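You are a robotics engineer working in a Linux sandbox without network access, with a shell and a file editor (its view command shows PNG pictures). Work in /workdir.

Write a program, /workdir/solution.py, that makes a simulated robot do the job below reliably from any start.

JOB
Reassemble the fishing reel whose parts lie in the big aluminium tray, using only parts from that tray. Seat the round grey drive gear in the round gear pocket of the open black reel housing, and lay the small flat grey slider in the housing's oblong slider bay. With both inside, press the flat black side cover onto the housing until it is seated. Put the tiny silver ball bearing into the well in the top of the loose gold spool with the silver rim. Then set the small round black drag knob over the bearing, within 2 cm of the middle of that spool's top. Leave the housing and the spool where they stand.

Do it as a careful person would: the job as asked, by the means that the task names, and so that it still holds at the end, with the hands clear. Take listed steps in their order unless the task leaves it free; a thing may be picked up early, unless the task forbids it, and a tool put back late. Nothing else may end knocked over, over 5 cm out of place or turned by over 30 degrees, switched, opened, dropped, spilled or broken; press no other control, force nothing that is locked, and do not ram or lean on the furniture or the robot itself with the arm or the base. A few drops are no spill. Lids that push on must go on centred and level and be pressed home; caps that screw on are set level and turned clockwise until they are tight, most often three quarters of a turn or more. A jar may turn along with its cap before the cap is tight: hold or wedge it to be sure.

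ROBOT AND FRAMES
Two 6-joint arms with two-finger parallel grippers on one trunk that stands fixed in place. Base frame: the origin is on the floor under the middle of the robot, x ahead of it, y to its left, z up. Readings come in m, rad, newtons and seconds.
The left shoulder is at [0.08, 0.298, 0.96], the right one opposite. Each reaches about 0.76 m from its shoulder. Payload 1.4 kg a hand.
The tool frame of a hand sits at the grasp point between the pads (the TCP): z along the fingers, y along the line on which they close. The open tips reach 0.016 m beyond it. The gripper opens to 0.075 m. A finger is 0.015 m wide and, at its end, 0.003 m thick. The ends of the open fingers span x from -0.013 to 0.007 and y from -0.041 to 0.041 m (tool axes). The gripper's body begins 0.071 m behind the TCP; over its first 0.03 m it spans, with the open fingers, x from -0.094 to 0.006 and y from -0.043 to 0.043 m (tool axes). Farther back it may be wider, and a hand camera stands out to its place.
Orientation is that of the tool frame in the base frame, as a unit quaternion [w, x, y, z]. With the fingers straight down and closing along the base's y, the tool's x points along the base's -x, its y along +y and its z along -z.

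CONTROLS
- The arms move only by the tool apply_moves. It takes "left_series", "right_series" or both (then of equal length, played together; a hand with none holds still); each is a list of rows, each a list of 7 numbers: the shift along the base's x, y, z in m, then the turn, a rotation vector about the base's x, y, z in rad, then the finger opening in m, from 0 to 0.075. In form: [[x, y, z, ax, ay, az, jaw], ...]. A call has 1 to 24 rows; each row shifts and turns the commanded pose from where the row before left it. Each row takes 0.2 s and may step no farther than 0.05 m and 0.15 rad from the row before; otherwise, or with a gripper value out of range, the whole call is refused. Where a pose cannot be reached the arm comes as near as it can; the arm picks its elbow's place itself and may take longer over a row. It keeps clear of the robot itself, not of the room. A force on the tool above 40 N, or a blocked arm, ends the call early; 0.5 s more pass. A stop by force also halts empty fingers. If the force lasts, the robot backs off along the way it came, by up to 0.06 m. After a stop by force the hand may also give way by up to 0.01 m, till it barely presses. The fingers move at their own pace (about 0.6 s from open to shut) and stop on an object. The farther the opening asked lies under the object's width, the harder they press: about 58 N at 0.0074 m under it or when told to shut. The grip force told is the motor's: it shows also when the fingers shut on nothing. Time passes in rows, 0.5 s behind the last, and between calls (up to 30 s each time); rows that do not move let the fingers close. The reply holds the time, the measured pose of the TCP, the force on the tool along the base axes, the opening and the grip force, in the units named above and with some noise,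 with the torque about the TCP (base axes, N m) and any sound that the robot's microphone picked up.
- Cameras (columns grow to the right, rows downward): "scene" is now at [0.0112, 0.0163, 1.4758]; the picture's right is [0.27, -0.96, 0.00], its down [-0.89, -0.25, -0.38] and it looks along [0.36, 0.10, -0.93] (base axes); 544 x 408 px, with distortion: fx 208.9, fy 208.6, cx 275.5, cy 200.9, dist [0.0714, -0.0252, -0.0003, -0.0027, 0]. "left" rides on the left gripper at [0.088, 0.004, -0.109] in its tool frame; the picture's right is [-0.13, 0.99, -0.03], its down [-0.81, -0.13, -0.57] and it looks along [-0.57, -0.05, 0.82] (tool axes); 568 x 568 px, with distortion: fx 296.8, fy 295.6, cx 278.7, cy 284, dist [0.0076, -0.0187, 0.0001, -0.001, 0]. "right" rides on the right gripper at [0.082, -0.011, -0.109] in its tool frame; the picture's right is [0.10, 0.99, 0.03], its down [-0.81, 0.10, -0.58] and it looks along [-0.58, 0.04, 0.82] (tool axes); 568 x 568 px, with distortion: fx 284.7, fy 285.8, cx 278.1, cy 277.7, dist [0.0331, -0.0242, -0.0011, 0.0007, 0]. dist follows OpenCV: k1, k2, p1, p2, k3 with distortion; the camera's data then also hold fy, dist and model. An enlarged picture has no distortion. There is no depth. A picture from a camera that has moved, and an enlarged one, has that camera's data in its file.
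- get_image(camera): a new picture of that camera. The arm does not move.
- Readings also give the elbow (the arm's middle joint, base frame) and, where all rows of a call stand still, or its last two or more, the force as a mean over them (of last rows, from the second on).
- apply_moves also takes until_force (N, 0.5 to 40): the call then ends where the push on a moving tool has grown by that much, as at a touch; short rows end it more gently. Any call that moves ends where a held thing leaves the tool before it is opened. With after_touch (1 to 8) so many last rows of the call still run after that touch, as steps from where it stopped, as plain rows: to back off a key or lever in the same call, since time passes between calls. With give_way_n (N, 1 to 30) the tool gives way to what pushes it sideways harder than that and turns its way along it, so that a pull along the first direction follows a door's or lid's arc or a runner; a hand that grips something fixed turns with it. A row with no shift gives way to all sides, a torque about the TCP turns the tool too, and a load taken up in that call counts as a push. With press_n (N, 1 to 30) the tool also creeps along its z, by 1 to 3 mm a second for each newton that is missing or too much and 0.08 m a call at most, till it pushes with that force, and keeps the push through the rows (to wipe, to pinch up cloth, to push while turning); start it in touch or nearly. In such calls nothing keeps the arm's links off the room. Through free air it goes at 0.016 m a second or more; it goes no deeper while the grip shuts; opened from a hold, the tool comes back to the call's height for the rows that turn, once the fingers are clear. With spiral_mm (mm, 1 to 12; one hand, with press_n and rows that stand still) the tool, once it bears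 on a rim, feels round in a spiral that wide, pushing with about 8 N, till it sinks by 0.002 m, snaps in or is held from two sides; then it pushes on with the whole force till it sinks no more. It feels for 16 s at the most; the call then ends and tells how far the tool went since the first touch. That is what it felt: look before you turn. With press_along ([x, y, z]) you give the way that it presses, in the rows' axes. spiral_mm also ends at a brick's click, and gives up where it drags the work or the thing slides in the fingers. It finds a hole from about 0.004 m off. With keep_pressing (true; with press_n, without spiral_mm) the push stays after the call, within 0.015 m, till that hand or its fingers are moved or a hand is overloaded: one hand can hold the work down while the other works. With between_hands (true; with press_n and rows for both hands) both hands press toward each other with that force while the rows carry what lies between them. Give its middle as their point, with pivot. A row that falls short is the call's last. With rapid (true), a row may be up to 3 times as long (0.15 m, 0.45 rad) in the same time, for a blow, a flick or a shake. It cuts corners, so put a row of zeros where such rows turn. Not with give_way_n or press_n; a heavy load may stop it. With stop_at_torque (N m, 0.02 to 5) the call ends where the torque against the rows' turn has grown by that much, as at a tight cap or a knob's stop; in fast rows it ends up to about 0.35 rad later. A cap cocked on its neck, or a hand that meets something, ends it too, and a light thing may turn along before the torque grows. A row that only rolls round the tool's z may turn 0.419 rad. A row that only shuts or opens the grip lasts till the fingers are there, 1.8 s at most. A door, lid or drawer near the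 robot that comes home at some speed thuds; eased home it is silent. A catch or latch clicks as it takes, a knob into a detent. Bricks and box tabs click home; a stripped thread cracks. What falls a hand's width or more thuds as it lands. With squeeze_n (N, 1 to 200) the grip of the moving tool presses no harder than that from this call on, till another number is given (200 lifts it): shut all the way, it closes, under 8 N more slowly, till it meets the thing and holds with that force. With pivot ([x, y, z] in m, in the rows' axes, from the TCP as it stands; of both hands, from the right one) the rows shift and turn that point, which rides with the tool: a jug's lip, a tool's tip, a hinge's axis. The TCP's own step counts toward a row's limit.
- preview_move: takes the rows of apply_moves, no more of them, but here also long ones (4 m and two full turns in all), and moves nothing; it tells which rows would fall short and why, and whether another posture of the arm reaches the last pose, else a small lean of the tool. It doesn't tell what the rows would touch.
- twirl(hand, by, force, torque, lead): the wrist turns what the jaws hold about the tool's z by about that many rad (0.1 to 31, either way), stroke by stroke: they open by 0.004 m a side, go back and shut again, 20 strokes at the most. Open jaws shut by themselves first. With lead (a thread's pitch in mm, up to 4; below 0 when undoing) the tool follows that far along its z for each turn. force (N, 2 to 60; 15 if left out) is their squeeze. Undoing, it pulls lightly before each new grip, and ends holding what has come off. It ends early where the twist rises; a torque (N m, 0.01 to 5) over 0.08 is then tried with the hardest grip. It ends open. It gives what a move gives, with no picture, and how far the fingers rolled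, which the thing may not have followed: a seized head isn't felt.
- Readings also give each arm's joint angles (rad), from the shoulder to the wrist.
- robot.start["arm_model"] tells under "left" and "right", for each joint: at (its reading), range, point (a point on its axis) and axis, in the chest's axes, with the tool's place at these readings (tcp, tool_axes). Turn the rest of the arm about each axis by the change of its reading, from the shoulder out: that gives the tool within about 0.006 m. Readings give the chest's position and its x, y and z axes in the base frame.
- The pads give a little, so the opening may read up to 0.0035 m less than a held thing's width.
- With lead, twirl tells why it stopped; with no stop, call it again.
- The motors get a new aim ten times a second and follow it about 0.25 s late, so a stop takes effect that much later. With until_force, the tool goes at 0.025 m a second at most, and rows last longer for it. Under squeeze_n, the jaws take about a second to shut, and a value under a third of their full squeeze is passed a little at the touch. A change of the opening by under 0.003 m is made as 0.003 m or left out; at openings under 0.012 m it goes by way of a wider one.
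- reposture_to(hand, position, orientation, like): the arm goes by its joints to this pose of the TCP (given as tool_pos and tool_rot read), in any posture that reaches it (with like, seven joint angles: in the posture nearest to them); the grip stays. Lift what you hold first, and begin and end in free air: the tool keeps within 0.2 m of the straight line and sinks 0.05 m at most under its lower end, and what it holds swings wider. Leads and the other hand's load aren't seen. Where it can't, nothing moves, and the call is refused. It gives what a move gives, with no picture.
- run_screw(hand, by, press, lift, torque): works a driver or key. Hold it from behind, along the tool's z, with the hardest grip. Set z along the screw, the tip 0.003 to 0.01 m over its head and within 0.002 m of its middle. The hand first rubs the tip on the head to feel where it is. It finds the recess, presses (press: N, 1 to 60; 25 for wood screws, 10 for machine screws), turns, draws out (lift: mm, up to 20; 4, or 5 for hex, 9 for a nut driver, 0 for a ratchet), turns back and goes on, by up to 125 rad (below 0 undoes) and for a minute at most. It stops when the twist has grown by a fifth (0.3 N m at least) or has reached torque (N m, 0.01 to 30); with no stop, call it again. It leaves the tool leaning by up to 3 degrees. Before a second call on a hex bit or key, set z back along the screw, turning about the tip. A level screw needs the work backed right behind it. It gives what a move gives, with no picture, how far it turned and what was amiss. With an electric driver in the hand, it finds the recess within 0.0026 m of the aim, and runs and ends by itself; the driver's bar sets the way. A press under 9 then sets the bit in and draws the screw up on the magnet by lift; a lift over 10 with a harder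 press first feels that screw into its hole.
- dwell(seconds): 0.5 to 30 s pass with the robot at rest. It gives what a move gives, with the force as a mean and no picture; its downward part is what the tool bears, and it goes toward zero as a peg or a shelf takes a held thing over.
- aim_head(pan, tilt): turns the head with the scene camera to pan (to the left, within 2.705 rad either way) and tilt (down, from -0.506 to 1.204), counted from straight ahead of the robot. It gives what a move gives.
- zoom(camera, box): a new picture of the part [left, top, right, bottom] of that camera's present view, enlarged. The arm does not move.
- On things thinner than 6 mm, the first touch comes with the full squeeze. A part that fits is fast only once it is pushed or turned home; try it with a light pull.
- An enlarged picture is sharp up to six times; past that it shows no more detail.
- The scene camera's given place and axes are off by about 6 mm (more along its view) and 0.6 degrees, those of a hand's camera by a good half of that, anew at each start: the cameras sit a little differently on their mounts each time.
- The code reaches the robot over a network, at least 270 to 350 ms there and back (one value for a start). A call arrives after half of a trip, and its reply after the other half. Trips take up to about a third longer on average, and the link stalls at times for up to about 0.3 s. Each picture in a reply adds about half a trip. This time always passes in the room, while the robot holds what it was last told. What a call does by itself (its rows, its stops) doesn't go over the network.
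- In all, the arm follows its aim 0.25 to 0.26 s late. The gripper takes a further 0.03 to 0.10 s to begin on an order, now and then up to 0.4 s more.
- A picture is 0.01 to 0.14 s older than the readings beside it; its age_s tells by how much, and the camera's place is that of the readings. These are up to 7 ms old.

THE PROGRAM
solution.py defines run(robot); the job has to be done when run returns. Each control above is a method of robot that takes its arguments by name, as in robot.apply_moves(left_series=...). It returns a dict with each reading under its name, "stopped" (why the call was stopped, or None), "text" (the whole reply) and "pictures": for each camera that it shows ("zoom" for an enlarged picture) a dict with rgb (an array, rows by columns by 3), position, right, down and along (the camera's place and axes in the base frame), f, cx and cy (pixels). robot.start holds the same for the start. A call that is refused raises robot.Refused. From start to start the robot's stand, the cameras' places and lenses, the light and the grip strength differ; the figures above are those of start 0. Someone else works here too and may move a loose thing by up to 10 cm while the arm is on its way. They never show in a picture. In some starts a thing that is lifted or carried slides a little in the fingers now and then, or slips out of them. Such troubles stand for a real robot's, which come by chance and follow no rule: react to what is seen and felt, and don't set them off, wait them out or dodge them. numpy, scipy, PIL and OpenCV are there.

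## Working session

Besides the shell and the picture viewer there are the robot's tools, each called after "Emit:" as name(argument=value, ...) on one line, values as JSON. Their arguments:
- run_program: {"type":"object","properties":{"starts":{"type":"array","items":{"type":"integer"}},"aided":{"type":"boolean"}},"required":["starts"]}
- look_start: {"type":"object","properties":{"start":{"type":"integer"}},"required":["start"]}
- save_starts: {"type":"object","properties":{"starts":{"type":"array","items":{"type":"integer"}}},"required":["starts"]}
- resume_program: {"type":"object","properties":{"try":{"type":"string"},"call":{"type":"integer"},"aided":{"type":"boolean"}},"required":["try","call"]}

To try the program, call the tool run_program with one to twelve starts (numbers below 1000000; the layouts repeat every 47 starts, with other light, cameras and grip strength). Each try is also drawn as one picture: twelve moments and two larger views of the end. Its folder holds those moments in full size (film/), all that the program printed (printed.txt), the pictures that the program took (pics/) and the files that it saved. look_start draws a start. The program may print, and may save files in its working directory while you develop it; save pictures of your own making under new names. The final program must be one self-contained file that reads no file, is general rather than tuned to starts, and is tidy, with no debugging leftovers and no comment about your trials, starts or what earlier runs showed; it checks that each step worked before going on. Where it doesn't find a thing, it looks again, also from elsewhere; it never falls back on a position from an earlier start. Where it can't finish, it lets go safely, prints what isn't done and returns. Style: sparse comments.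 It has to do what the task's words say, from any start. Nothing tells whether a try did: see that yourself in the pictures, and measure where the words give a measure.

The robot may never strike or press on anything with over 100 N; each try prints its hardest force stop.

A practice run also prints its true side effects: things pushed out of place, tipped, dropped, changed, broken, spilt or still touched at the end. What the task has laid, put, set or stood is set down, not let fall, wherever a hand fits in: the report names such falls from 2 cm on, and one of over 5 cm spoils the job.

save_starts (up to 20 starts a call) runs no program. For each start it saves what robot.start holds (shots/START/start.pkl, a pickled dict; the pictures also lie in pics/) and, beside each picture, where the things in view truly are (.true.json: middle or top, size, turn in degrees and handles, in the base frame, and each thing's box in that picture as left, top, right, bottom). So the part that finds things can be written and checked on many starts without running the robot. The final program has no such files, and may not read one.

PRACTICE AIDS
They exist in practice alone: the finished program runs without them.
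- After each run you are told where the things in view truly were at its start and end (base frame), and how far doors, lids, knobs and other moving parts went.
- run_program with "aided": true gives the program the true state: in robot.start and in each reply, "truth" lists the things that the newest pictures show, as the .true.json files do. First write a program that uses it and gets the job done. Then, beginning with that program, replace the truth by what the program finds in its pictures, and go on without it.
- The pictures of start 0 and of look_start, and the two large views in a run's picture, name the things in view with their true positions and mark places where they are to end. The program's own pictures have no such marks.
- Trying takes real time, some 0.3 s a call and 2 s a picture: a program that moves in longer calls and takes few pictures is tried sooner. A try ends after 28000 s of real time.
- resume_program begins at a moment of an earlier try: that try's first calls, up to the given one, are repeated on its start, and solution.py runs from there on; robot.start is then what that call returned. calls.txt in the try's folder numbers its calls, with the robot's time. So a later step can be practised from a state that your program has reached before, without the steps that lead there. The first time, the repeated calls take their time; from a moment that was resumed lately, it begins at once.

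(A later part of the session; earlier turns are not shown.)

```bash
cd /workdir && cat src/d_vision.py src/e_world.py
```

```text
# ---------------------------------------------------------------- pictures

class Picture:
    def __init__(self, data):
        self.rgb = data["rgb"]
        self.focal = np.array([data["f"], data.get("fy", data["f"])])
        self.middle = np.array([data["cx"], data["cy"]])
        self.lens = data.get("dist", np.zeros(5))
        self.size = np.array(self.rgb.shape[1::-1])
        axes = np.array([data["right"], data["down"], data["along"]]).T
        self.told = self.pose = pose(np.array(data["position"]) * 1000, turn_of(axes))
        self.grey = self.rgb.astype(np.float32).mean(2)

    def pixels(self, points):
        seen = apply(inv(self.pose), points)
        x, y = np.moveaxis(seen[..., :2] / np.maximum(seen[..., 2:], 1), -1, 0)
        k1, k2, p1, p2 = self.lens[:4]
        r2 = np.minimum(x * x + y * y, 2.5)
        radial = 1 + k1 * r2 + k2 * r2 * r2 + 2 * (p1 * y + p2 * x) * (r2 < 2.5)
        return np.stack([x * radial + p2 * r2, y * radial + p1 * r2], -1) * self.focal + self.middle

    def shows(self, points):
        return (np.abs(self.pixels(points) - self.size / 2) < self.size / 2 - 4).all(-1)

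    def grain(self, place):
        """The width of a pixel at a place."""
        return max(apply(inv(self.pose), place)[2], 1) / self.focal[0]

    def sample(self, image, points, blur):
        grain = self.grain(points.reshape(-1, 3).mean(0))
        smooth = cv2.GaussianBlur(image, (0, 0), max(0.6, blur / grain))
        where = self.pixels(points).astype(np.float32).reshape(len(points), -1, 2)
        values = cv2.remap(smooth, where, None, cv2.INTER_CUBIC, borderMode=cv2.BORDER_REPLICATE)
        return values.reshape(points.shape[:-1] + image.shape[2:])

    def edge_offsets(self, T, edges, rising, reach):
        """For each model edge, the way along its normal to an edge in the picture, and its contrast."""
        points, tangents, normals = (v[:, None, None] for v in edges[:3])
        step = max(reach / 14, self.grain(T[:3, 3]) / 2)
        n = int(reach / step) + 3
        across = np.arange(-n, n + 1) * step
        strip = points + normals * across[:, None, None] + tangents * np.linspace(-0.5, 0.5, 3)[:, None]
        profile = self.sample(self.grey, apply(T, strip), 0.8 * step).mean(2)
        slope = (profile[:, 2:] - profile[:, :-2]) / 2
        slope = np.where(rising[:, None], slope, np.abs(slope))
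        before, peak, after = slope[:, :-2], slope[:, 1:-1], slope[:, 2:]
        contrast = np.where((peak >= before) & (peak > after) & (peak > 0.8), peak / (profile[:, 2:-2] + 30), 0)
        best = np.arange(len(peak)), (np.sqrt(contrast) * np.exp(-(across[2:-2] / reach) ** 2)).argmax(1)
        fine = (before - after)[best] / np.minimum(2 * (before - 2 * peak + after)[best], -1e-6)
        return across[2:-2][best[1]] + step * np.clip(fine, -0.5, 0.5), contrast[best]

    def support(self, T, edges, rising, detail):
        """How well the picture's gradients line up with each model edge, from -1 to 1."""
        points, tangents, normals = edges[:3]
        step = max(detail, 0.7 * self.grain(T[:3, 3]))
        along = np.cross(normals, unit(points - apply(inv(T), self.pose[:3, 3])))
        around = points[:, None] + step * np.stack([normals, -normals, along, -along], 1)
        shade = np.log(np.maximum(self.sample(self.grey, apply(T, around), step), 0) + 20)
        a, b = shade[:, 0] - shade[:, 1], shade[:, 2] - shade[:, 3]
        return (a * np.where(rising, np.abs(a), a) - b * b) / (a * a + b * b + 0.04 ** 2)

    def search(self, shape, T, radius, yaws, hidden, cell, keep=8):
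        """The likeliest poses of a shape that is shifted and turned in the x-y plane of T."""
        eye = apply(inv(T), self.pose[:3, 3])
        level = np.median(shape.corners[:, 2])
        outlines = []
        for yaw in yaws:
            turn = flat(0, 0, 0, yaw)
            points, tangents, normals, outline = shape.edges(apply(inv(turn), eye), 350)
            seen = apply(turn, np.array([points, points + 0.1 * tangents, points + 0.1 * normals]))
            seen = seen[:, outline | (not shape.dark)] - eye
            spot, ahead, aside = (eye + seen * (level - eye[2]) / seen[..., 2:])[..., :2] @ [1, 1j]
            out = 1j * (ahead - spot) / np.abs(ahead - spot)
            outlines.append((spot / cell, out * np.sign((out.conj() * (aside - spot)).real)))
        half = int(max(np.abs(spots).max() for spots, _ in outlines)) + 2
        n = int(radius / cell)
        x, y = np.meshgrid(*[np.arange(-n - half, n + half + 1) * cell] * 2)
        grid = apply(T, np.stack([x, y, np.full_like(x, level)], -1))
        gy, gx = np.gradient(np.log(np.maximum(self.sample(self.grey, grid, 0.5 * cell), 0) + 20))
        power = 1 if shape.dark else 2
        field = ((gx + 1j * gy) / np.sqrt(gx ** 2 + gy ** 2 + 0.04 ** 2)) ** power * self.shows(grid)
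        coarse = grid[2::4, 2::4]
        field *= 1 - cv2.resize(hidden(coarse.reshape(-1, 3)).reshape(coarse.shape[:2]).astype(float), x.shape)
        field = cv2.GaussianBlur(np.dstack([field.real, field.imag]).astype(np.float32), (0, 0), 0.7)
        found = []
        for yaw, (spots, out) in zip(yaws, outlines):
            stencil = np.zeros((2 * half + 1,) * 2, complex)
            np.add.at(stencil, (np.rint(spots.imag).astype(int) + half, np.rint(spots.real).astype(int) + half),
                      out ** power / len(out))
            scores = cv2.matchTemplate(field, np.dstack([stencil.real, stencil.imag]).astype(np.float32), cv2.TM_CCORR)
            for _ in range(keep):
                _, score, _, (u, v) = cv2.minMaxLoc(scores)
                found.append((score, (u - n) * cell, (v - n) * cell, yaw))
                cv2.circle(scores, (u, v), 5, -1, -1)
        best = []
        for score, x, y, yaw in sorted(found, reverse=True):
            if all(np.hypot(x - a, y - b) > 5 * cell or abs(wrap(yaw - c)) > 0.4 for a, b, c in best):
                best.append((x, y, yaw))
        return [T @ flat(x, y, 0, yaw) for x, y, yaw in best[:keep]]


def twist(T):
    return np.r_[T[:3, 3], turn_of(T)]


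def adjoint(T):
    A = block_diag(T[:3, :3], T[:3, :3])
    A[:3, 3:] = np.cross(T[:3, 3], T[:3, :3].T).T
    return A


class Match:
    """A shape fitted to the edges in a picture, starting from a guess."""

    def __init__(self, picture, shape, guess, expected, spread, hidden, reach=2.0):
        self.pose, self.score, self.share, self.info = guess, 0.0, 0.0, np.zeros((6, 6))
        grain, stiffness = picture.grain(guess[:3, 3]), inv(spread)
        for i, span in enumerate(np.geomspace(reach, 0.6, 8) + grain):
            T = self.pose
            if i % 4 == 0:
                edges = shape.edges(apply(inv(T), picture.pose[:3, 3]))
                points = apply(T, edges[0])
                seen = picture.shows(points) & ~hidden(points, edges[3])
                if seen.sum() < 15:
                    return
                edges = [v[seen] for v in edges]
                rising = edges[3] & shape.dark
            offsets, contrast = picture.edge_offsets(T, edges, rising, span)
            weights = np.minimum(contrast / 0.04, 1) * np.where(edges[3], 1, 0.7) / (1 + (offsets / (0.3 * span)) ** 2)
            weights /= (0.3 * span) ** 2 + grain ** 2
            rows = np.c_[edges[2], np.cross(edges[0], edges[2])]
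            self.info = rows.T @ (rows * weights[:, None])
            pull = rows.T @ (weights * offsets) + stiffness @ twist(inv(T) @ expected)
            step = np.linalg.solve(self.info + stiffness, pull)
            self.pose = T @ pose(step[:3], step[3:])
        self.edges, self.share = edges, seen.mean()
        self.score = picture.support(self.pose, edges, rising, min(shape.radius / 18, 0.5)).mean()


# ---------------------------------------------------------------- estimation

class World:
    """A tree of frames whose errors make up the state of a Kalman filter."""

    OFFSETS = [0.03, 0.04, 0.04, 0.05, 0.05, 0.05]
    WANDER = np.array([2.5, 3, 4, 5, 4, 4]) / 1000
    JITTER = np.array([1.5, 0.5, 0.5, 1.5, 2, 2]) / 1000
    BENDING = [0.015] * 3
    BACKLASH = np.array([2.5, 0, 0, 0, 1.5, 2]) / 1000

    def __init__(self, arms):
        self.arms, self.links, self.slots = arms, {}, {}
        self.state, self.cov = np.zeros(0), np.zeros((0, 0))
        self.last = {side: arm.joints for side, arm in arms.items()}
        self.slack = {side: np.zeros(6) for side in arms}
        for side in arms:
            self.put(side, None, None, np.r_[self.OFFSETS, self.WANDER, self.BENDING])

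    def put(self, name, parent, T, sigma):
        if name not in self.slots:
            self.slots[name] = len(self.state) + np.arange(len(sigma))
            self.state, self.cov = np.pad(self.state, (0, len(sigma))), np.pad(self.cov, (0, len(sigma)))
        slot = self.slots[name]
        self.links[name] = parent, T
        self.state[slot] = self.cov[slot] = self.cov[:, slot] = 0
        self.loosen(name, sigma)

    def loosen(self, name, sigma):
        slot = self.slots[name]
        self.cov[slot, slot] += np.square(sigma)

    def attach(self, name, parent):
        """Hang a frame from another parent, keeping what is known of it."""
        T, J = self.view(name, parent)
        slot, change = self.slots[name], np.eye(len(self.state))
        change[slot] = J
        self.links[name], self.state[slot], self.cov = (parent, T), 0, change @ self.cov @ change.T

    def parent(self, name):
        return self.links.get(name, [None])[0]

    def knows(self, name):
        return name is None or name in self.links and self.knows(self.parent(name))

    def forget(self, name):
        self.links.pop(name, None)

    def drift(self, side):
        """Forget what was learnt about the joints' local errors as far as the arm has moved."""
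        joints, slot = self.arms[side].joints, self.slots[side][6:12]
        self.slack[side] = self.slack_at(side, joints)
        way, self.last[side] = np.abs(joints - self.last[side]), joints
        kept = np.exp(-way.sum() / 1.5)
        self.state[slot] *= kept
        self.cov[slot] *= kept
        self.cov[:, slot] *= kept
        self.cov[slot, slot] += self.WANDER ** 2 * (1 - kept ** 2) + self.JITTER ** 2 * np.minimum(way / 0.005, 1)

    def slack_at(self, side, joints):
        return np.clip(self.slack[side] - (joints - self.last[side]), -self.BACKLASH, self.BACKLASH)

    def joint_errors(self, side, joints):
        """The matrix that turns an arm's part of the state into errors of its joint angles."""
        T, J = self.arms[side].forward(joints)
        lever = J[2] + np.cross(J[3:].T, T[:3, :3] @ (-40, 0, -130))[:, 2]
        return np.c_[np.eye(6), np.eye(6), np.diag(lever / (1, 300, 300, 100, 1, 1))[:, 1:4]]

    def reading(self, side, T):
        """What an arm has to read for its tool to be truly at T."""
        arm = self.arms[side]
        joints = arm.solve(T)[0]
        links = joints - self.joint_errors(side, joints) @ self.state[self.slots[side]]
        ahead = np.clip((links - self.last[side] - self.slack[side]) / 0.0005, -1, 1)
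        motors = links + ahead * self.BACKLASH - (1 - np.abs(ahead)) * self.slack[side]
        return arm.forward(motors)[0] @ inv(arm.forward(joints)[0]) @ T

    def chain(self, name):
        """A frame's pose, and how the state moves it."""
        J = np.zeros((6, len(self.state)))
        if name is None:
            return np.eye(4), J
        slot = self.slots[name]
        if name in self.arms:
            arm = self.arms[name]
            if arm.joints is not self.last[name]:
                self.drift(name)
            errors = self.joint_errors(name, arm.joints)
            T, by_joints = arm.forward(arm.joints + self.slack[name] + errors @ self.state[slot])
            J[:, slot] = adjoint(pose(T[:3, 3])) @ by_joints @ errors
            return T, J
        parent, link = self.links[name]
        T, J = self.chain(parent)
        T = T @ link @ pose(self.state[slot[:3]])
        J[:, slot] = adjoint(T)
        return T @ pose(turn=self.state[slot[3:]]), J

    def pose(self, name, frame=None):
        return inv(self.chain(frame)[0]) @ self.chain(name)[0]

    def view(self, name, camera):
        (T, J), (C, K) = self.chain(name), self.chain(camera)
        return inv(C) @ T, adjoint(inv(T)) @ (J - K)

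    def spread(self, name, camera):
        J = self.view(name, camera)[1]
        return J @ self.cov @ J.T + MODEL_ERROR

    def observe(self, name, camera, seen, info, noise):
        """Take in a pose seen from a camera, unless it is far too unlikely."""
        prior = self.state.copy()
        for _ in range(4):
            T, J = self.view(name, camera)
            weight = np.linalg.solve(np.eye(6) + info @ (J @ self.cov @ J.T + noise), info)
            news = twist(inv(T) @ seen) + J @ (self.state - prior)
            gain = self.cov @ J.T @ weight
            self.state = prior + gain @ news
        self.surprise = news @ weight @ news
        if self.surprise > 50:
            self.state = prior
            return False
        self.cov -= gain @ J @ self.cov
        self.cov = (self.cov + self.cov.T) / 2
        return True


MODEL_ERROR = np.diag([0.15, 0.15, 0.15, 0.008, 0.008, 0.004]) ** 2
LYING = np.array([10, 10, 0.2, 0.01, 0.01, 0.25])
NUDGED = np.array([1, 1, 0.05, 0.003, 0.003, 0.03])
SHAKEN = np.array([1, 1, 1, 0.04, 0.04, 0.04])
SETTLED = np.array([2, 2, 2, 0.15, 0.15, 0.15])
PARTS = ["housing", "cover", "spool", "knob", "gear", "slider", "bearing"]
LIDS = {"gear": "cover", "slider": "cover", "bearing": "knob"}
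LEAST_SCORE = {"tray": 0.3, "housing": 0.5, "cover": 0.5, "spool": 0.45, "knob": 0.5, "gear": 0.4, "slider": 0.4,
               "bearing": 0.4, "left": 0.35, "right": 0.35}


class Eyes:
    """Takes pictures and keeps the world up to date from them."""

    def __init__(self, robot, arms, world):
        self.robot, self.arms, self.world = robot, arms, world
        self.shapes = make_shapes()
        self.whole = {name: Picture(robot.start["pictures"][name]) for name in ("scene", *SIDES)}
        self.mounts = {side: inv(arms[side].tool) @ self.whole[side].told for side in SIDES}
        for side in SIDES:
            world.put(side + " camera", side, self.mounts[side], [4, 4, 4, 0.005, 0.005, 0.005])

    def snap(self, camera, points=None):
        """A picture, enlarged to take in the given points."""
        frame = camera + " camera"
        if points is None:
            picture = Picture(self.robot.get_image(camera=camera)["pictures"][camera])
        else:
            whole = self.whole[camera]
            whole.pose = self.world.pose(frame)
            spots = whole.pixels(points)
            half = np.clip((np.ptp(spots, axis=0) / whole.size).max(), 0.17, 0.99) * whole.size / 2
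            middle = np.clip((spots.min(0) + spots.max(0)) / 2, half, whole.size - half)
            area = [int(v) for v in np.r_[middle - half, middle + half]]
            picture = Picture(self.robot.zoom(camera=camera, box=area)["pictures"]["zoom"])
        if camera in self.arms:
            arm = self.arms[camera]
            arm.pose = picture.told @ inv(self.mounts[camera])
            arm.joints = arm.solve(arm.pose, arm.joints)[0]
            self.shapes[camera] = fingers_shape(arm.gap)
        picture.camera, picture.frame, picture.pose = camera, frame, self.world.pose(frame)
        return picture

    def screen(self, name, picture):
        """A test for points that other things hide, or for a dark outline that they leave without contrast."""
        back = {other: inv(self.world.pose(other)) for other in PARTS + [picture.camera] if self.world.knows(other)}

        def hidden(points, outline=True):
            out = np.zeros(len(points), bool)
            for other in back.keys() - {name}:
                shape, eye, local = self.shapes[other], apply(back[other], picture.pose[:3, 3]), apply(back[other], points)
                out |= shape.hit(eye, local, 0.6) < 1 - 1.5 / norm(eye)
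                if shape.dark and self.shapes[name].dark:
                    out |= outline & np.isfinite(shape.hit(eye, local, -0.1))
            if picture.camera in self.arms:
                eye, local = apply(back[picture.camera], picture.pose[:3, 3]), apply(back[picture.camera], points)
                out |= np.cross(local - eye, (6.5, 0, -40) - eye)[:, 1] > 0
            return out
        return hidden

    def find(self, name, picture, T, radius, turn, spread, levels=(0,)):
        """Matches for a thing near T, the best first."""
        shape = self.shapes[name]
        cell = np.clip(shape.radius / 60, 0.8, 2.5)
        step = 3 * cell / shape.radius
        n = int(min(turn, shape.period / 2) / step + 0.5)
        yaws, hidden = np.arange(-n, n + 1) * step, self.screen(name, picture)
        matches = [Match(picture, shape, guess, guess, spread, hidden, 2.5 * cell)
                   for level in levels
                   for guess in picture.search(shape, T @ pose((0, 0, level)), radius, yaws, hidden, cell)]
        return sorted((match for match in matches if match.share > 0.25), key=lambda match: -match.score)

    def accept(self, name, picture, match, lenient=False):
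        seen = inv(picture.pose) @ match.pose
        depth = np.r_[inv(seen)[:3, 3] * 0.15 / self.shapes[name].radius, 0, 0, 0]
        return (match.score > LEAST_SCORE[name] * (0.5 if lenient else 1)
                and self.world.observe(name, picture.frame, seen, match.info, MODEL_ERROR + np.outer(depth, depth)))

    def match(self, name, picture, doubt=np.zeros(6)):
        """Fit a thing where it is expected, searching as widely as it is uncertain."""
        picture.pose, T = self.world.pose(picture.frame), self.world.pose(name)
        shape, spread = self.shapes[name], self.world.spread(name, picture.frame) + np.diag(doubt ** 2)
        sigma, hidden = np.sqrt(np.diag(spread)), self.screen(name, picture)
        guesses = [T]
        if norm(sigma[:3]) > 2 and picture.shows(apply(T, shape.corners)).mean() > 0.3:
            levels = (-sigma[2], 0, sigma[2]) if sigma[2] > 6 else (0,)
            near = self.find(name, picture, T, min(3 * norm(sigma[:3]), 150), 2.5 * sigma[5], spread, levels)
            guesses += [match.pose for match in near[:1]]
        return max((Match(picture, shape, guess, T, spread, hidden) for guess in guesses), key=lambda match: match.score)

    def track(self, name, picture):
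        match = self.match(name, picture)
        return match.share > 0.25 and self.accept(name, picture, match)

    def confirm(self, name, picture):
        """Track a part that may have been moved since it was last seen."""
        lying = self.world.parent(name) == "floor"
        doubt = 4 * NUDGED if lying else 3 * SHAKEN
        self.world.loosen(name, doubt / 25)
        stayed, moved = self.match(name, picture), self.match(name, picture, doubt)
        sure = np.trace(self.world.spread(name, picture.frame)[:3, :3]) < 3 ** 2
        if moved.score < max(stayed.score + 0.12, LEAST_SCORE[name]) and self.accept(name, picture, stayed, sure):
            return True
        self.world.loosen(name, doubt)
        return self.accept(name, picture, moved)

    def look(self, side, *wanted):
        world = self.world
        points = [apply(world.pose(side), box((6,), (-45, 45), (-20, 25)))]
        for name in wanted:
            margin = min(6 + 2 * np.sqrt(np.trace(world.spread(name, side + " camera")[:3, :3])), 40)
            points += [apply(world.pose(name), self.shapes[name].corners) + shift for shift in ring(margin, 0, n=6)]
        picture = self.snap(side, np.vstack(points))
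        self.track(side, picture)
        return self.follow(picture, wanted)

    def follow(self, picture, wanted):
        """Track the parts in a picture; returns the wanted ones that were not found."""
        world = self.world
        for name in PARTS:
            if world.parent(name) == "floor":
                world.loosen(name, 0.2 * NUDGED)
                if name not in wanted:
                    self.track(name, picture)
        return [name for name in wanted if not (world.knows(name) and self.confirm(name, picture))]

    def find_tray(self):
        world = self.world
        for pan in (0.0, 0.4, -0.4):
            self.robot.aim_head(pan=pan, tilt=1.05)
            told = Picture(self.robot.get_image(camera="scene")["pictures"]["scene"]).told
            world.put("scene camera", None, told, [6, 6, 9, 0.01, 0.01, 0.01])
            world.put("floor", None, flat(0, 0, self.arms["left"].pivots[1, 2] - 200), [0, 0, 20, 0, 0, 0])
            ahead = world.pose("floor") @ flat(0, 0, 0, pan) @ pose((420, 0, 0))
            picture = self.snap("scene", apply(ahead, box((-260, 300), (-420, 420), (0,))))
            found = self.find("tray", picture, ahead, 260, np.pi, np.diag([20, 20, 20, 0.01, 0.01, 0.1]) ** 2, (-12, 12))
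            if found:
                T = found[0].pose
                world.put("tray", "floor", flat(*T[:2, 3], 0, wrap(2 * yaw_of(T)) / 2), [30, 30, 4, 0.01, 0.01, 0.1])
                if self.accept("tray", picture, found[0]):
                    return
                world.forget("tray")
        raise Setback("the tray was not found")

    def inside_tray(self, points):
        """How far points lie inside the edge of the tray's floor."""
        beyond = np.abs(apply(inv(self.world.pose("tray")), points)[..., :2]) - (TRAY_FLOOR - 18)
        return 18 - norm(np.maximum(beyond, 0)) - np.minimum(beyond.max(-1), 0)

    def seek(self, name, picture):
        """Search the whole tray for a part."""
        world = self.world
        world.forget(name)
        picture.pose = world.pose(picture.frame)
        middle = world.pose("floor") @ flat(*world.pose("tray")[:2, 3])
        for match in self.find(name, picture, middle, 175, np.pi, np.diag(LYING ** 2) + MODEL_ERROR):
            if self.inside_tray(match.pose[:3, 3]) > 0:
                world.put(name, "floor", flat(*match.pose[:2, 3], 0, yaw_of(match.pose)), LYING * (5, 5, 1, 1, 1, 1))
                if self.accept(name, picture, match):
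                    return True
                world.forget(name)
        return False

    def survey(self):
        world = self.world
        if not world.knows("tray"):
            self.find_tray()
        corners = box(*np.outer(TRAY_FLOOR + 6, (-1, 1)), (0, 25))
        self.overview = self.snap("scene", apply(world.pose("tray"), corners))
        shut_in = {name for name, lid in LIDS.items() if world.parent(name) == world.parent(lid) not in (None, "floor")}
        names = [name for name in PARTS if name not in shut_in]
        for name in self.follow(self.overview, list(filter(world.knows, names))):
            world.forget(name)
        for name in names:
            if not world.knows(name):
                self.seek(name, self.overview)

    def bare_floor(self, name):
        """Spots all over the tray, and the room round each once the named part is lifted."""
        world, picture = self.world, self.overview
        picture.pose = world.pose(picture.frame)
        x, y = np.meshgrid(*[np.arange(-half, half) for half in TRAY_FLOOR + 2])
        tray = world.pose("tray")
        spots = apply(world.pose("floor") @ flat(*tray[:2, 3], 0, yaw_of(tray)), np.stack([x, y, 0 * x], -1))
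        colour = picture.sample(picture.rgb, spots, 0.5)
        change = np.log((colour + 10.0) / (cv2.medianBlur(colour, 15) + 10.0))
        tint = np.log((colour + 10.0) / (np.median(colour, (0, 1)) + 10))
        bare = (np.abs(change).max(2) < 0.1) & (tint.mean(2) > -0.3) & (np.ptp(tint, axis=2) < 0.06)
        back = inv(world.pose(name))
        own = self.shapes[name].hit(apply(back, picture.pose[:3, 3]), apply(back, spots.reshape(-1, 3)), 3)
        bare = (bare | np.isfinite(own).reshape(x.shape)) & (self.inside_tray(spots) > 0)
        return spots.reshape(-1, 3), cv2.distanceTransform(bare.astype(np.uint8), cv2.DIST_L2, 5).ravel()
```

```bash
cd /workdir && cat src/f_job.py; cat mk.sh lg.sh; cat dev/hooks.py dev/t_all.py
```

```text
# ---------------------------------------------------------------- planning

class Grip:
    """Where the pads meet a part: spot, height of the fingertips, width, and headings (None: any)."""

    def __init__(self, spot, tips, width, opening, turns=(None,)):
        self.spot, self.tips, self.turns = np.array(spot, float), tips, turns
        self.width, self.opening = width, opening

    def hand(self, T, heading, lean):
        hand = hand_pose(heading, lean)
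        along = (apply(hand, TIPS)[:, 2].min() + self.spot[2] - self.tips - 2 * hand[2, 0]) / hand[2, 2]
        return pose(apply(T, self.spot)) @ hand @ pose((-2, 0, -along))


ACROSS_X = (90 * DEG, -90 * DEG)
GRIPS = {
    "gear": Grip((0, 0, 10), 5.5, 7.7, 16),
    "slider": Grip((0, 6.5, 5), 2, 19, 26, ACROSS_X),
    "cover": Grip((-10.5, 1, 3.3), 0, 56, 65, ACROSS_X),
    "bearing": Grip((0, 0, 2.5), 0, 11, 20),
    "knob": Grip((0, 0, 2), 0, 25.4, 33),
}
COVER_MIDDLE = Grip((-9.5, 3.5, 4.2), 4.2, 0, 0)

Seat = namedtuple("Seat", "base place yaws sideways upward tilt")
SEATS = {
    "gear": Seat("housing", (0, 0, 2.6), [0], 1.6, 1.8, 6 * DEG),
    "slider": Seat("housing", (-18.5, 1.5, 7.6), [0, np.pi], 5, 2, 10 * DEG),
    "cover": Seat("housing", (0, 0, 14.6), [0], 1.5, 3, 4 * DEG),
    "bearing": Seat("spool", (0, 0, 23), [0], 7.5, 3.5, 25 * DEG),
    "knob": Seat("spool", (0, 0, 32.2), [0], 5, 3, 10 * DEG),
}
GEAR_TIP = 10 * DEG  # the gear goes into its pocket near edge first

Plan = namedtuple("Plan", "cost side lean first last base seat")


class Planner:
    """Chooses the arm and the way to hold a part, and a stopover where one hold will not do."""

    def __init__(self, arms, world, eyes):
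        self.arms, self.world, self.eyes = arms, world, eyes

    def clearance(self, points, skip):
        """The least room between points and the known parts, the tray's wall or what stands behind it."""
        ahead, _, up = apply(inv(self.world.pose("tray")), points).T
        room = min(np.maximum(self.eyes.inside_tray(points) + 4 + 0.5 * up, up - TRAY_RIM).min(),
                   np.maximum(TRAY_FLOOR[0] + 14 - ahead, up - CLUTTER_HEIGHT).min())
        for name in PARTS:
            if name != skip and self.world.knows(name):
                room = min(room, self.eyes.shapes[name].distance(apply(inv(self.world.pose(name)), points)).min())
        return room

    def finger_room(self, hand, name, gap):
        return self.clearance(apply(hand, finger_points(gap)), name)

    def cost(self, side, hand, name, gap=None):
        """How awkward a pose of the hand is; infinite if it cannot be taken."""
        arm = self.arms[side]
        joints, margin = arm.solve(self.world.reading(side, hand))
        if margin < 0.05 or arm.solve(raised(arm.forward(joints)[0], 45), joints)[1] < 0.05:
            return np.inf
        camera = apply(hand @ self.eyes.mounts[side], [(0, 0, -10)])
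        room = (self.clearance(camera, name) - 26) / 3
        if gap is not None:
            room = min(room, self.finger_room(hand, name, gap))
        return (max(0, 0.25 - margin) * 10 + max(0, 1 - joints[2]) ** 2 * 20 + joints[5] ** 2
                + max(0, 2.5 - room) ** 2 + max(0, 215 - camera[0, 0]) / 10)

    def holds(self, name, grip, T, gap=None, tip=0.0):
        """The cost and heading of each way to hold a part at a pose."""
        table = {}
        for side, lean, turn in itertools.product(SIDES, np.arange(0, 33, 4) * DEG, grip.turns):
            if turn is None:
                headings = self.arms[side].bearing(T[:3, 3]) + np.arange(-60, 61, 15) * DEG
            else:
                headings = [yaw_of(T) + turn]
            cost, heading = min((self.cost(side, grip.hand(T, heading, lean + tip), name, gap), heading)
                                for heading in headings)
            table[side, lean, turn] = cost + ((lean + tip) / DEG - 6) ** 2 / 300, heading
        return table

    @staticmethod
    def join(taking, leaving, base, seat):
        key = min(taking, key=lambda key: taking[key][0] + leaving[key][0])
        return Plan(taking[key][0] + leaving[key][0], *key[:2], taking[key][1], leaving[key][1], base, seat)

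    def plan(self, name):
        world, grip, home = self.world, GRIPS[name], SEATS[name]
        seats = [flat(*home.place, yaw) for yaw in home.yaws]
        ends = [self.holds(name, grip, world.pose(home.base) @ seat, tip=GEAR_TIP * (name == "gear")) for seat in seats]

        def onward(table):
            return min((self.join(table, end, home.base, seat) for end, seat in zip(ends, seats)), key=lambda p: p.cost)

        start = self.holds(name, grip, world.pose(name), grip.opening)
        plans = [onward(start)]
        if plans[0].cost > 2.5 + min(cost for end in ends for cost, _ in end.values()):
            for seat in self.stopovers(name):
                there = self.holds(name, grip, world.pose("floor") @ seat, grip.opening)
                first = self.join(start, there, "floor", seat)
                plans.append(first._replace(cost=first.cost + onward(there).cost + 2.5))
        best = min(plans, key=lambda plan: plan.cost)
        if np.isinf(best.cost):
            raise Setback(f"the {name} or its place is out of reach")
        return best

    def stopovers(self, name):
        """Poses on a bare spot of the tray that both arms reach easily."""
        shape, grip = self.eyes.shapes[name], GRIPS[name]
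        middle = (shape.corners.min(0) + shape.corners.max(0)) * (0.5, 0.5, 0)
        spots, room = self.eyes.bare_floor(name)
        spare = room - norm((shape.corners - middle)[:, :2]).max()
        stretch = np.max([norm(spots[:, :2] - arm.pivots[0, :2]) for arm in self.arms.values()], 0)
        best = np.argmax(np.minimum(spare, 10) - np.maximum(stretch - 470, 0) / 10 - np.maximum(330 - spots[:, 0], 0) / 5)
        if spare[best] < -3:
            return []
        yaws = np.arange(0, 360, 30) * DEG if grip.turns[0] else [0]
        return [flat(*spots[best, :2], 0, yaw) @ pose(-middle) for yaw in yaws]


# ---------------------------------------------------------------- the job

class Job:
    def __init__(self, robot):
        self.arms = {side: Arm(robot, side) for side in SIDES}
        self.world = World(self.arms)
        self.eyes = Eyes(robot, self.arms, self.world)
        self.planner = Planner(self.arms, self.world, self.eyes)
        self.out, self.calibrated = set(SIDES), set()
        self.taken_from = None
        self.pressed = False

    # -- moving

    def height(self, hand):
        return apply(inv(self.world.pose("floor")) @ hand, TIPS)[:, 2].min()

    def go(self, side, T, pace=6.0):
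        self.arms[side].go(self.world.reading(side, T), pace)

    def glide(self, side, *targets, push=0.0):
        self.arms[side].glide([self.world.reading(side, T) for T in targets], 3, push)

    def lower(self, side, T, touch=False):
        """Go down to a pose, leaning on it more while the joints stop short."""
        for push in (0.0, 0.4, 0.9):
            self.glide(side, T, push=push + 0.8 * touch)
            if self.world.pose(side)[2, 3] < T[2, 3] + 1:
                return

    def rise(self, side, height):
        hand = self.world.pose(side)
        if self.height(hand) < height - 3:
            self.go(side, raised(hand, height - self.height(hand)), 8)

    def travel(self, side, T, height):
        """Go over T, with the fingertips at a height above the tray's floor."""
        self.rise(side, height)
        self.go(side, raised(T, height - self.height(T)), 18)

    def carry(self, side, name, T):
        """Take a held part over T, as low as the way allows."""
        way = np.linspace(self.world.pose(side)[:2, 3], T[:2, 3], 30)
        shape, spool = self.eyes.shapes[name], self.world.pose("spool")[:2, 3]
        bottom = 42 if norm(way - spool).min() < 40 + shape.radius / 2 else 27
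        hanging = self.height(self.world.pose(side)) - apply(self.world.pose(name, "floor"), shape.corners)[:, 2].min()
        self.travel(side, T, bottom + np.clip(hanging, 0, 15))

    def park(self, side):
        if side in self.out:
            arm = self.arms[side]
            if side in self.calibrated:
                self.rise(side, 70)
            arm.swing(arm.drawn_in(arm.bearing(arm.pose[:3, 3])))
            arm.swing(arm.drawn_in(10 * DEG * np.sign(arm.pivots[0, 1])))
            self.out.remove(side)

    def bring(self, side):
        """Bring an arm out over the tray and, the first time, learn its errors there."""
        if side in self.out:
            return
        for other in SIDES:
            self.park(other)
        arm, world, eyes = self.arms[side], self.world, self.eyes
        middle = apply(world.pose("housing"), (35, -60, 0))
        bearing = arm.bearing(middle)
        radius = np.clip(norm(middle[:2] - arm.pivots[0, :2]), 380, 470)
        arm.jaw = 60
        self.out.add(side)
        arm.swing(arm.drawn_in(bearing))
        arm.swing(flat(*arm.pivots[0, :2], middle[2] + 110, bearing) @ pose((radius, 0, 0)) @ hand_pose(0, 12 * DEG))
        if side not in self.calibrated:
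            if not eyes.track(side, eyes.snap(side, apply(world.pose(side), box((6,), (-55, 55), (-35, 25))))):
                raise Setback(f"the {side} camera does not see its fingers")
            picture = eyes.snap(side)
            if sum(eyes.track(name, picture) for name in PARTS[:4] if world.knows(name)) < 2:
                raise Setback(f"the {side} camera does not see the parts")
            self.calibrated.add(side)

    # -- looking

    def survey(self):
        for side in SIDES:
            self.park(side)
        self.eyes.survey()

    def see(self, side, *names):
        missing = self.eyes.look(side, *[name for name in names if name != "floor"])
        if missing:
            raise Setback(f"the {missing[0]} is not where it was expected")

    def in_place(self, name):
        home = SEATS[name]
        if not (self.world.knows(name) and self.world.knows(home.base)):
            return False
        T = self.world.pose(name, home.base)
        off = T[:3, 3] - home.place
        return norm(off[:2]) < home.sideways and abs(off[2]) < home.upward and tilt_of(T) < home.tilt

    # -- handling

    def line_up(self, side, target, names, slack):
        """Bring the tool to a target that moves with what the camera sees."""
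        for _ in range(4):
            for _ in range(6):
                self.go(side, target())
                error = difference(target(), self.world.pose(side))
                if norm(error[:2]) < 0.7 * slack and abs(error[2]) < 1.5:
                    break
            self.see(side, *names)
            if norm(difference(target(), self.world.pose(side))[:2]) < slack:
                return

    def pick(self, name, plan):
        side, grip, world = plan.side, GRIPS[name], self.world
        arm, turn = self.arms[side], plan.first - yaw_of(world.pose(name))

        def hand(height):
            T = world.pose(name)
            return raised(grip.hand(T, yaw_of(T) + turn if grip.turns[0] else plan.first, plan.lean), height)

        self.bring(side)
        self.rise(side, 55)
        arm.jaw = grip.opening
        self.travel(side, hand(0), max(55, self.height(hand(30))))
        self.see(side, name)
        self.go(side, hand(25), 10)
        self.see(side, name)
        for _ in range(3):
            self.line_up(side, lambda: hand(self.eyes.shapes[name].height - grip.tips + 2), [name], 1.5)
            self.lower(side, hand(0), touch=grip.tips == 0)
            self.see(side, name)
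            error = difference(world.pose(side), hand(0))
            if norm(error[:2]) < 2.5 and error[2] < 1.8:
                break
        if norm(error[:3]) > 4:
            raise Setback(f"the fingers do not get down to the {name}")
        self.taken_from = world.pose(side)
        world.attach(name, side)
        arm.squeeze(25)
        if not -4.5 < arm.gap - grip.width < 2.5:
            raise Setback(f"the fingers did not close on the {name}")
        world.links[name][1][1, 3] -= apply(world.pose(name, side), grip.spot)[1]
        world.loosen(name, [1.5, 1.5, 0.7, 0.03, 0.03, 0.1])
        self.see(side, name)
        self.rise(side, max(27, self.height(self.taken_from) + 12))
        self.see(side, name)

    def place(self, name, plan):
        side, base, world = plan.side, plan.base, self.world
        arm, names = self.arms[side], [base, name]
        bearing = arm.bearing((world.pose(base) @ plan.seat)[:3, 3])
        out = np.array([np.cos(bearing), np.sin(bearing), 0])
        into_pocket = (name, base) == ("gear", "housing")

        def hand(height, outward=0.0):
            step = np.r_[out * outward + (0, 0, height), np.cross(out, (0, 0, GEAR_TIP * into_pocket))]
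            goal, held = stepped(world.pose(base) @ plan.seat, step), world.pose(side, name)
            if not GRIPS[name].turns[0]:
                goal = goal @ flat(0, 0, 0, plan.last - heading_of(goal @ held))
            return goal @ held

        self.carry(side, name, hand(0))
        self.see(side, *names)
        if base == "floor":
            self.line_up(side, lambda: hand(6), names, 3)
            self.lower(side, hand(0), touch=True)
            return self.release(name, side, base)
        rim = self.eyes.shapes[base].height - plan.seat[2, 3]
        if into_pocket:
            self.line_up(side, lambda: hand(rim + 6, 2), names, 1.2)
            for _ in range(6):
                self.line_up(side, lambda: hand(9.4, 2), names, 1)
                self.glide(side, hand(4.9, 2), hand(2.9, 0.5), hand(1.9, -3.5))
                self.see(side, *names)
                ray = unit(world.pose(name)[:3, 3] - world.pose(side + " camera")[:3, 3])
                if norm(np.cross(ray, world.pose(name)[:3, 3] - apply(world.pose(base), (0, 0, 5)))) < 1.3:
                    break
        elif name == "cover":
            for _ in range(6):
                self.line_up(side, lambda: hand(rim + 7), names, 1)
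                self.lower(side, hand(1.5), touch=True)
                self.see(side, *names)
                if norm(apply(world.pose(name, base), prism(BODY, 0))[:, :2] - BODY).max() < 1.1:
                    break
                self.go(side, raised(world.pose(side), 7))
        else:
            self.line_up(side, lambda: hand(rim + 5), names, 1.2)
            lowest = next((h for h in np.arange(0, rim) if self.planner.finger_room(hand(h), name, arm.gap + 4) > 0), rim)
            self.lower(side, hand(lowest), touch=lowest == 0)
            self.see(side, *names)
        self.release(name, side, base)

    def release(self, name, side, base):
        world, arm = self.world, self.arms[side]
        world.attach(name, base)
        arm.open(arm.gap + 5)
        fall = world.pose(name, base)[2, 3] - (0 if base == "floor" else SEATS[name].place[2])
        world.links[name][1][2, 3] -= fall
        self.rise(side, self.height(world.pose(side)) + 25)
        world.put(name, base, flat(*world.pose(name, base)[:3, 3], yaw_of(world.pose(name, base))), SETTLED)
        self.see(side, base, name)

    def press_cover(self):
        world = self.world
        table = self.planner.holds("cover", COVER_MIDDLE, world.pose("cover"))
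        (side, lean, _), (_, heading) = min(table.items(), key=lambda item: item[1])
        arm = self.arms[side]

        def hand(height):
            T = hand_pose(heading, lean)
            return pose(apply(world.pose("cover"), COVER_MIDDLE.spot) + (0, 0, height) - apply(T, TIPS[0])) @ T

        self.bring(side)
        self.travel(side, hand(0), 50)
        arm.open(4)
        self.see(side, "housing", "cover")
        self.line_up(side, lambda: hand(7), ["housing", "cover"], 1.5)
        self.glide(side, hand(0), push=3)
        for _ in range(8):
            reply = arm.press(4)
            self.see(side, "housing", "cover")
            if arm.force[2] > 29:
                break
        self.rise(side, 50)
        self.see(side, "housing", "cover")
cat /workdir/src/*.py /workdir/dev/hooks.py /workdir/dev/$1.py > /workdir/solution.py
grep -v -E '\]    (glide|\w+ ok|left NO|right NO)|line_up' $(ls -d runs/$1*|tail -1)/log.txt | cut -c1-200

import sys,time,os; sys.path.insert(0,'/workdir/dev')
from rec import Rec
np.set_printoptions(precision=1,suppress=True,linewidth=200)
LOG=open('log.txt','w'); ROBOT=[None]; T0=time.time()
def log(*a): print(f'[{ROBOT[0].n}]',*a,file=LOG,flush=True)
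os.makedirs('ov',exist_ok=True)
def tw(T): return twist(T)*[1,1,1,1/DEG,1/DEG,1/DEG]
_accept=Eyes.accept
def accept(self,name,picture,match,*a):
    pre=self.world.pose(name); self.world.surprise=-1
    if not hasattr(picture,'ov'): picture.ov=(255*(picture.rgb/255.)**0.7).astype(np.uint8); picture.n=ROBOT[0].n
    ok=_accept(self,name,picture,match,*a)
    if hasattr(match,'edges'):
        for u in picture.pixels(apply(match.pose,match.edges[0])): cv2.circle(picture.ov,(int(u[0]*16),int(u[1]*16)),10,(0,255,0) if ok else (255,0,0),-1,cv2.LINE_AA,4)
    cv2.imwrite(f'ov/{picture.n:04d}.jpg',picture.ov[...,::-1])
    log(f'   {name} {("MOVED" if not a and sys._getframe(1).f_code.co_name=="confirm" else "ok") if ok else "NO"} sc {match.score:.2f} sh {match.share:.2f} chi {self.world.surprise:.0f} d',tw(inv(pre)@match.pose))
    return ok
Eyes.accept=accept
def traced(cls,n):
    f=getattr(cls,n)
    def g(self,*a,**k):
        log(n,*[x for x in a if isinstance(x,(str,int,float))],f't={time.time()-T0:.0f}'); r=f(self,*a,**k)
        if isinstance(r,Plan): log('  plan',round(r.cost,1),r.side,r.base,r.seat[:2,3],np.array([r.lean,r.first,r.last])/DEG)
        return r
    setattr(cls,n,g)
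for _n in ('survey','bring','pick','place','plan','line_up','release','check','set_down','route','recover','press_cover'):
    if hasattr(Job,_n): traced(Job,_n)
_glide=Arm.glide
def glide(self,targets,*a,**k):
    target=targets[-1]; d=difference(target,self.pose)[:3]; r=_glide(self,targets,*a,**k); log('   glide',d,'err',(self.pose-target)[:3,3],'F',self.force,'gap',round(self.gap,1)); return r
Arm.glide=glide
NAMES={'main drive gear':'gear','gear pocket':'housing','oscillation slider':'slider','reel side cover':'cover','large ball bearing':'bearing','gold spool':'spool','loose drag knob':'knob'}
def truths():
    T=ROBOT[0].T
    return '; '.join(f"{v} {np.array(T[k].get('centre',T[k].get('top')))*1000} y{T[k].get('yaw')} t{T[k].get('tilt')}" for k,v in NAMES.items() if k in T)
_press=Arm.press
def press(self,*a,**k):
    p=self.pose; r=_press(self,*a,**k); log('   press',difference(self.pose,p)*[1,1,1,57,57,57],self.force,[l for l in r['text'].split('\n') if not l.startswith(('left','right','chest','head','clock'))]); return r
Arm.press=press
for _n in ('plan',): traced(Planner,_n)
def truerel(name,base):
    T=ROBOT[0].T; N={v:k for k,v in NAMES.items()}
    if N[name] not in T or base not in N or N[base] not in T: return ''
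    p,g=T[N[base]],T[N[name]]; c=np.array(p.get('top',p.get('centre')))*1000-(0,0,2.6 if base=='housing' else 16.1)
    return f"true mid {apply(inv(flat(*c,p['yaw']*DEG*(base=='housing'))),np.array(g['centre'])*1000)} yaw {wrap((g['yaw']-p['yaw'])*DEG)/DEG:.0f} tilt {g['tilt']} base {c} {p['yaw']}"
def state(j,name):
    base=SEATS[name].base
    if not (j.world.knows(name) and j.world.knows(base)): return name+' unknown'
    T=j.world.pose(name,base); c=j.eyes.shapes[name].corners
    return f'{name} at {T[:3,3]} mid {apply(T,(c.min(0)+c.max(0))/2)} yaw {yaw_of(T)/DEG:.1f} tilt {tilt_of(T)/DEG:.1f} | '+truerel(name,base)
_see=Job.see
def see(self,side,*names):
    try: _see(self,side,*names)
    finally:
        if len(names)>1: log('S',state(self,names[-1]))
        elif names[0] in GRIPS and self.world.knows(names[0]): log('S spot in tool',apply(self.world.pose(names[0],side),GRIPS[names[0]].spot),'tips',round(apply(self.world.pose(side,names[0]),TIPS)[:,2].min(),1),'gap',round(self.arms[side].gap,1))
Job.see=see
def run(robot):
    robot=ROBOT[0]=Rec(robot); j=Job(robot); w=j.world
    j.survey(); log(truths())
    for name in SEATS:
        for i in range(3):
            plan=j.planner.plan(name); j.pick(name,plan); j.place(name,plan)
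            if name=='cover' and plan.base!='floor': j.press_cover()
            j.survey(); log('R',j.in_place(name),state(j,name))
            if plan.base!='floor': break
```

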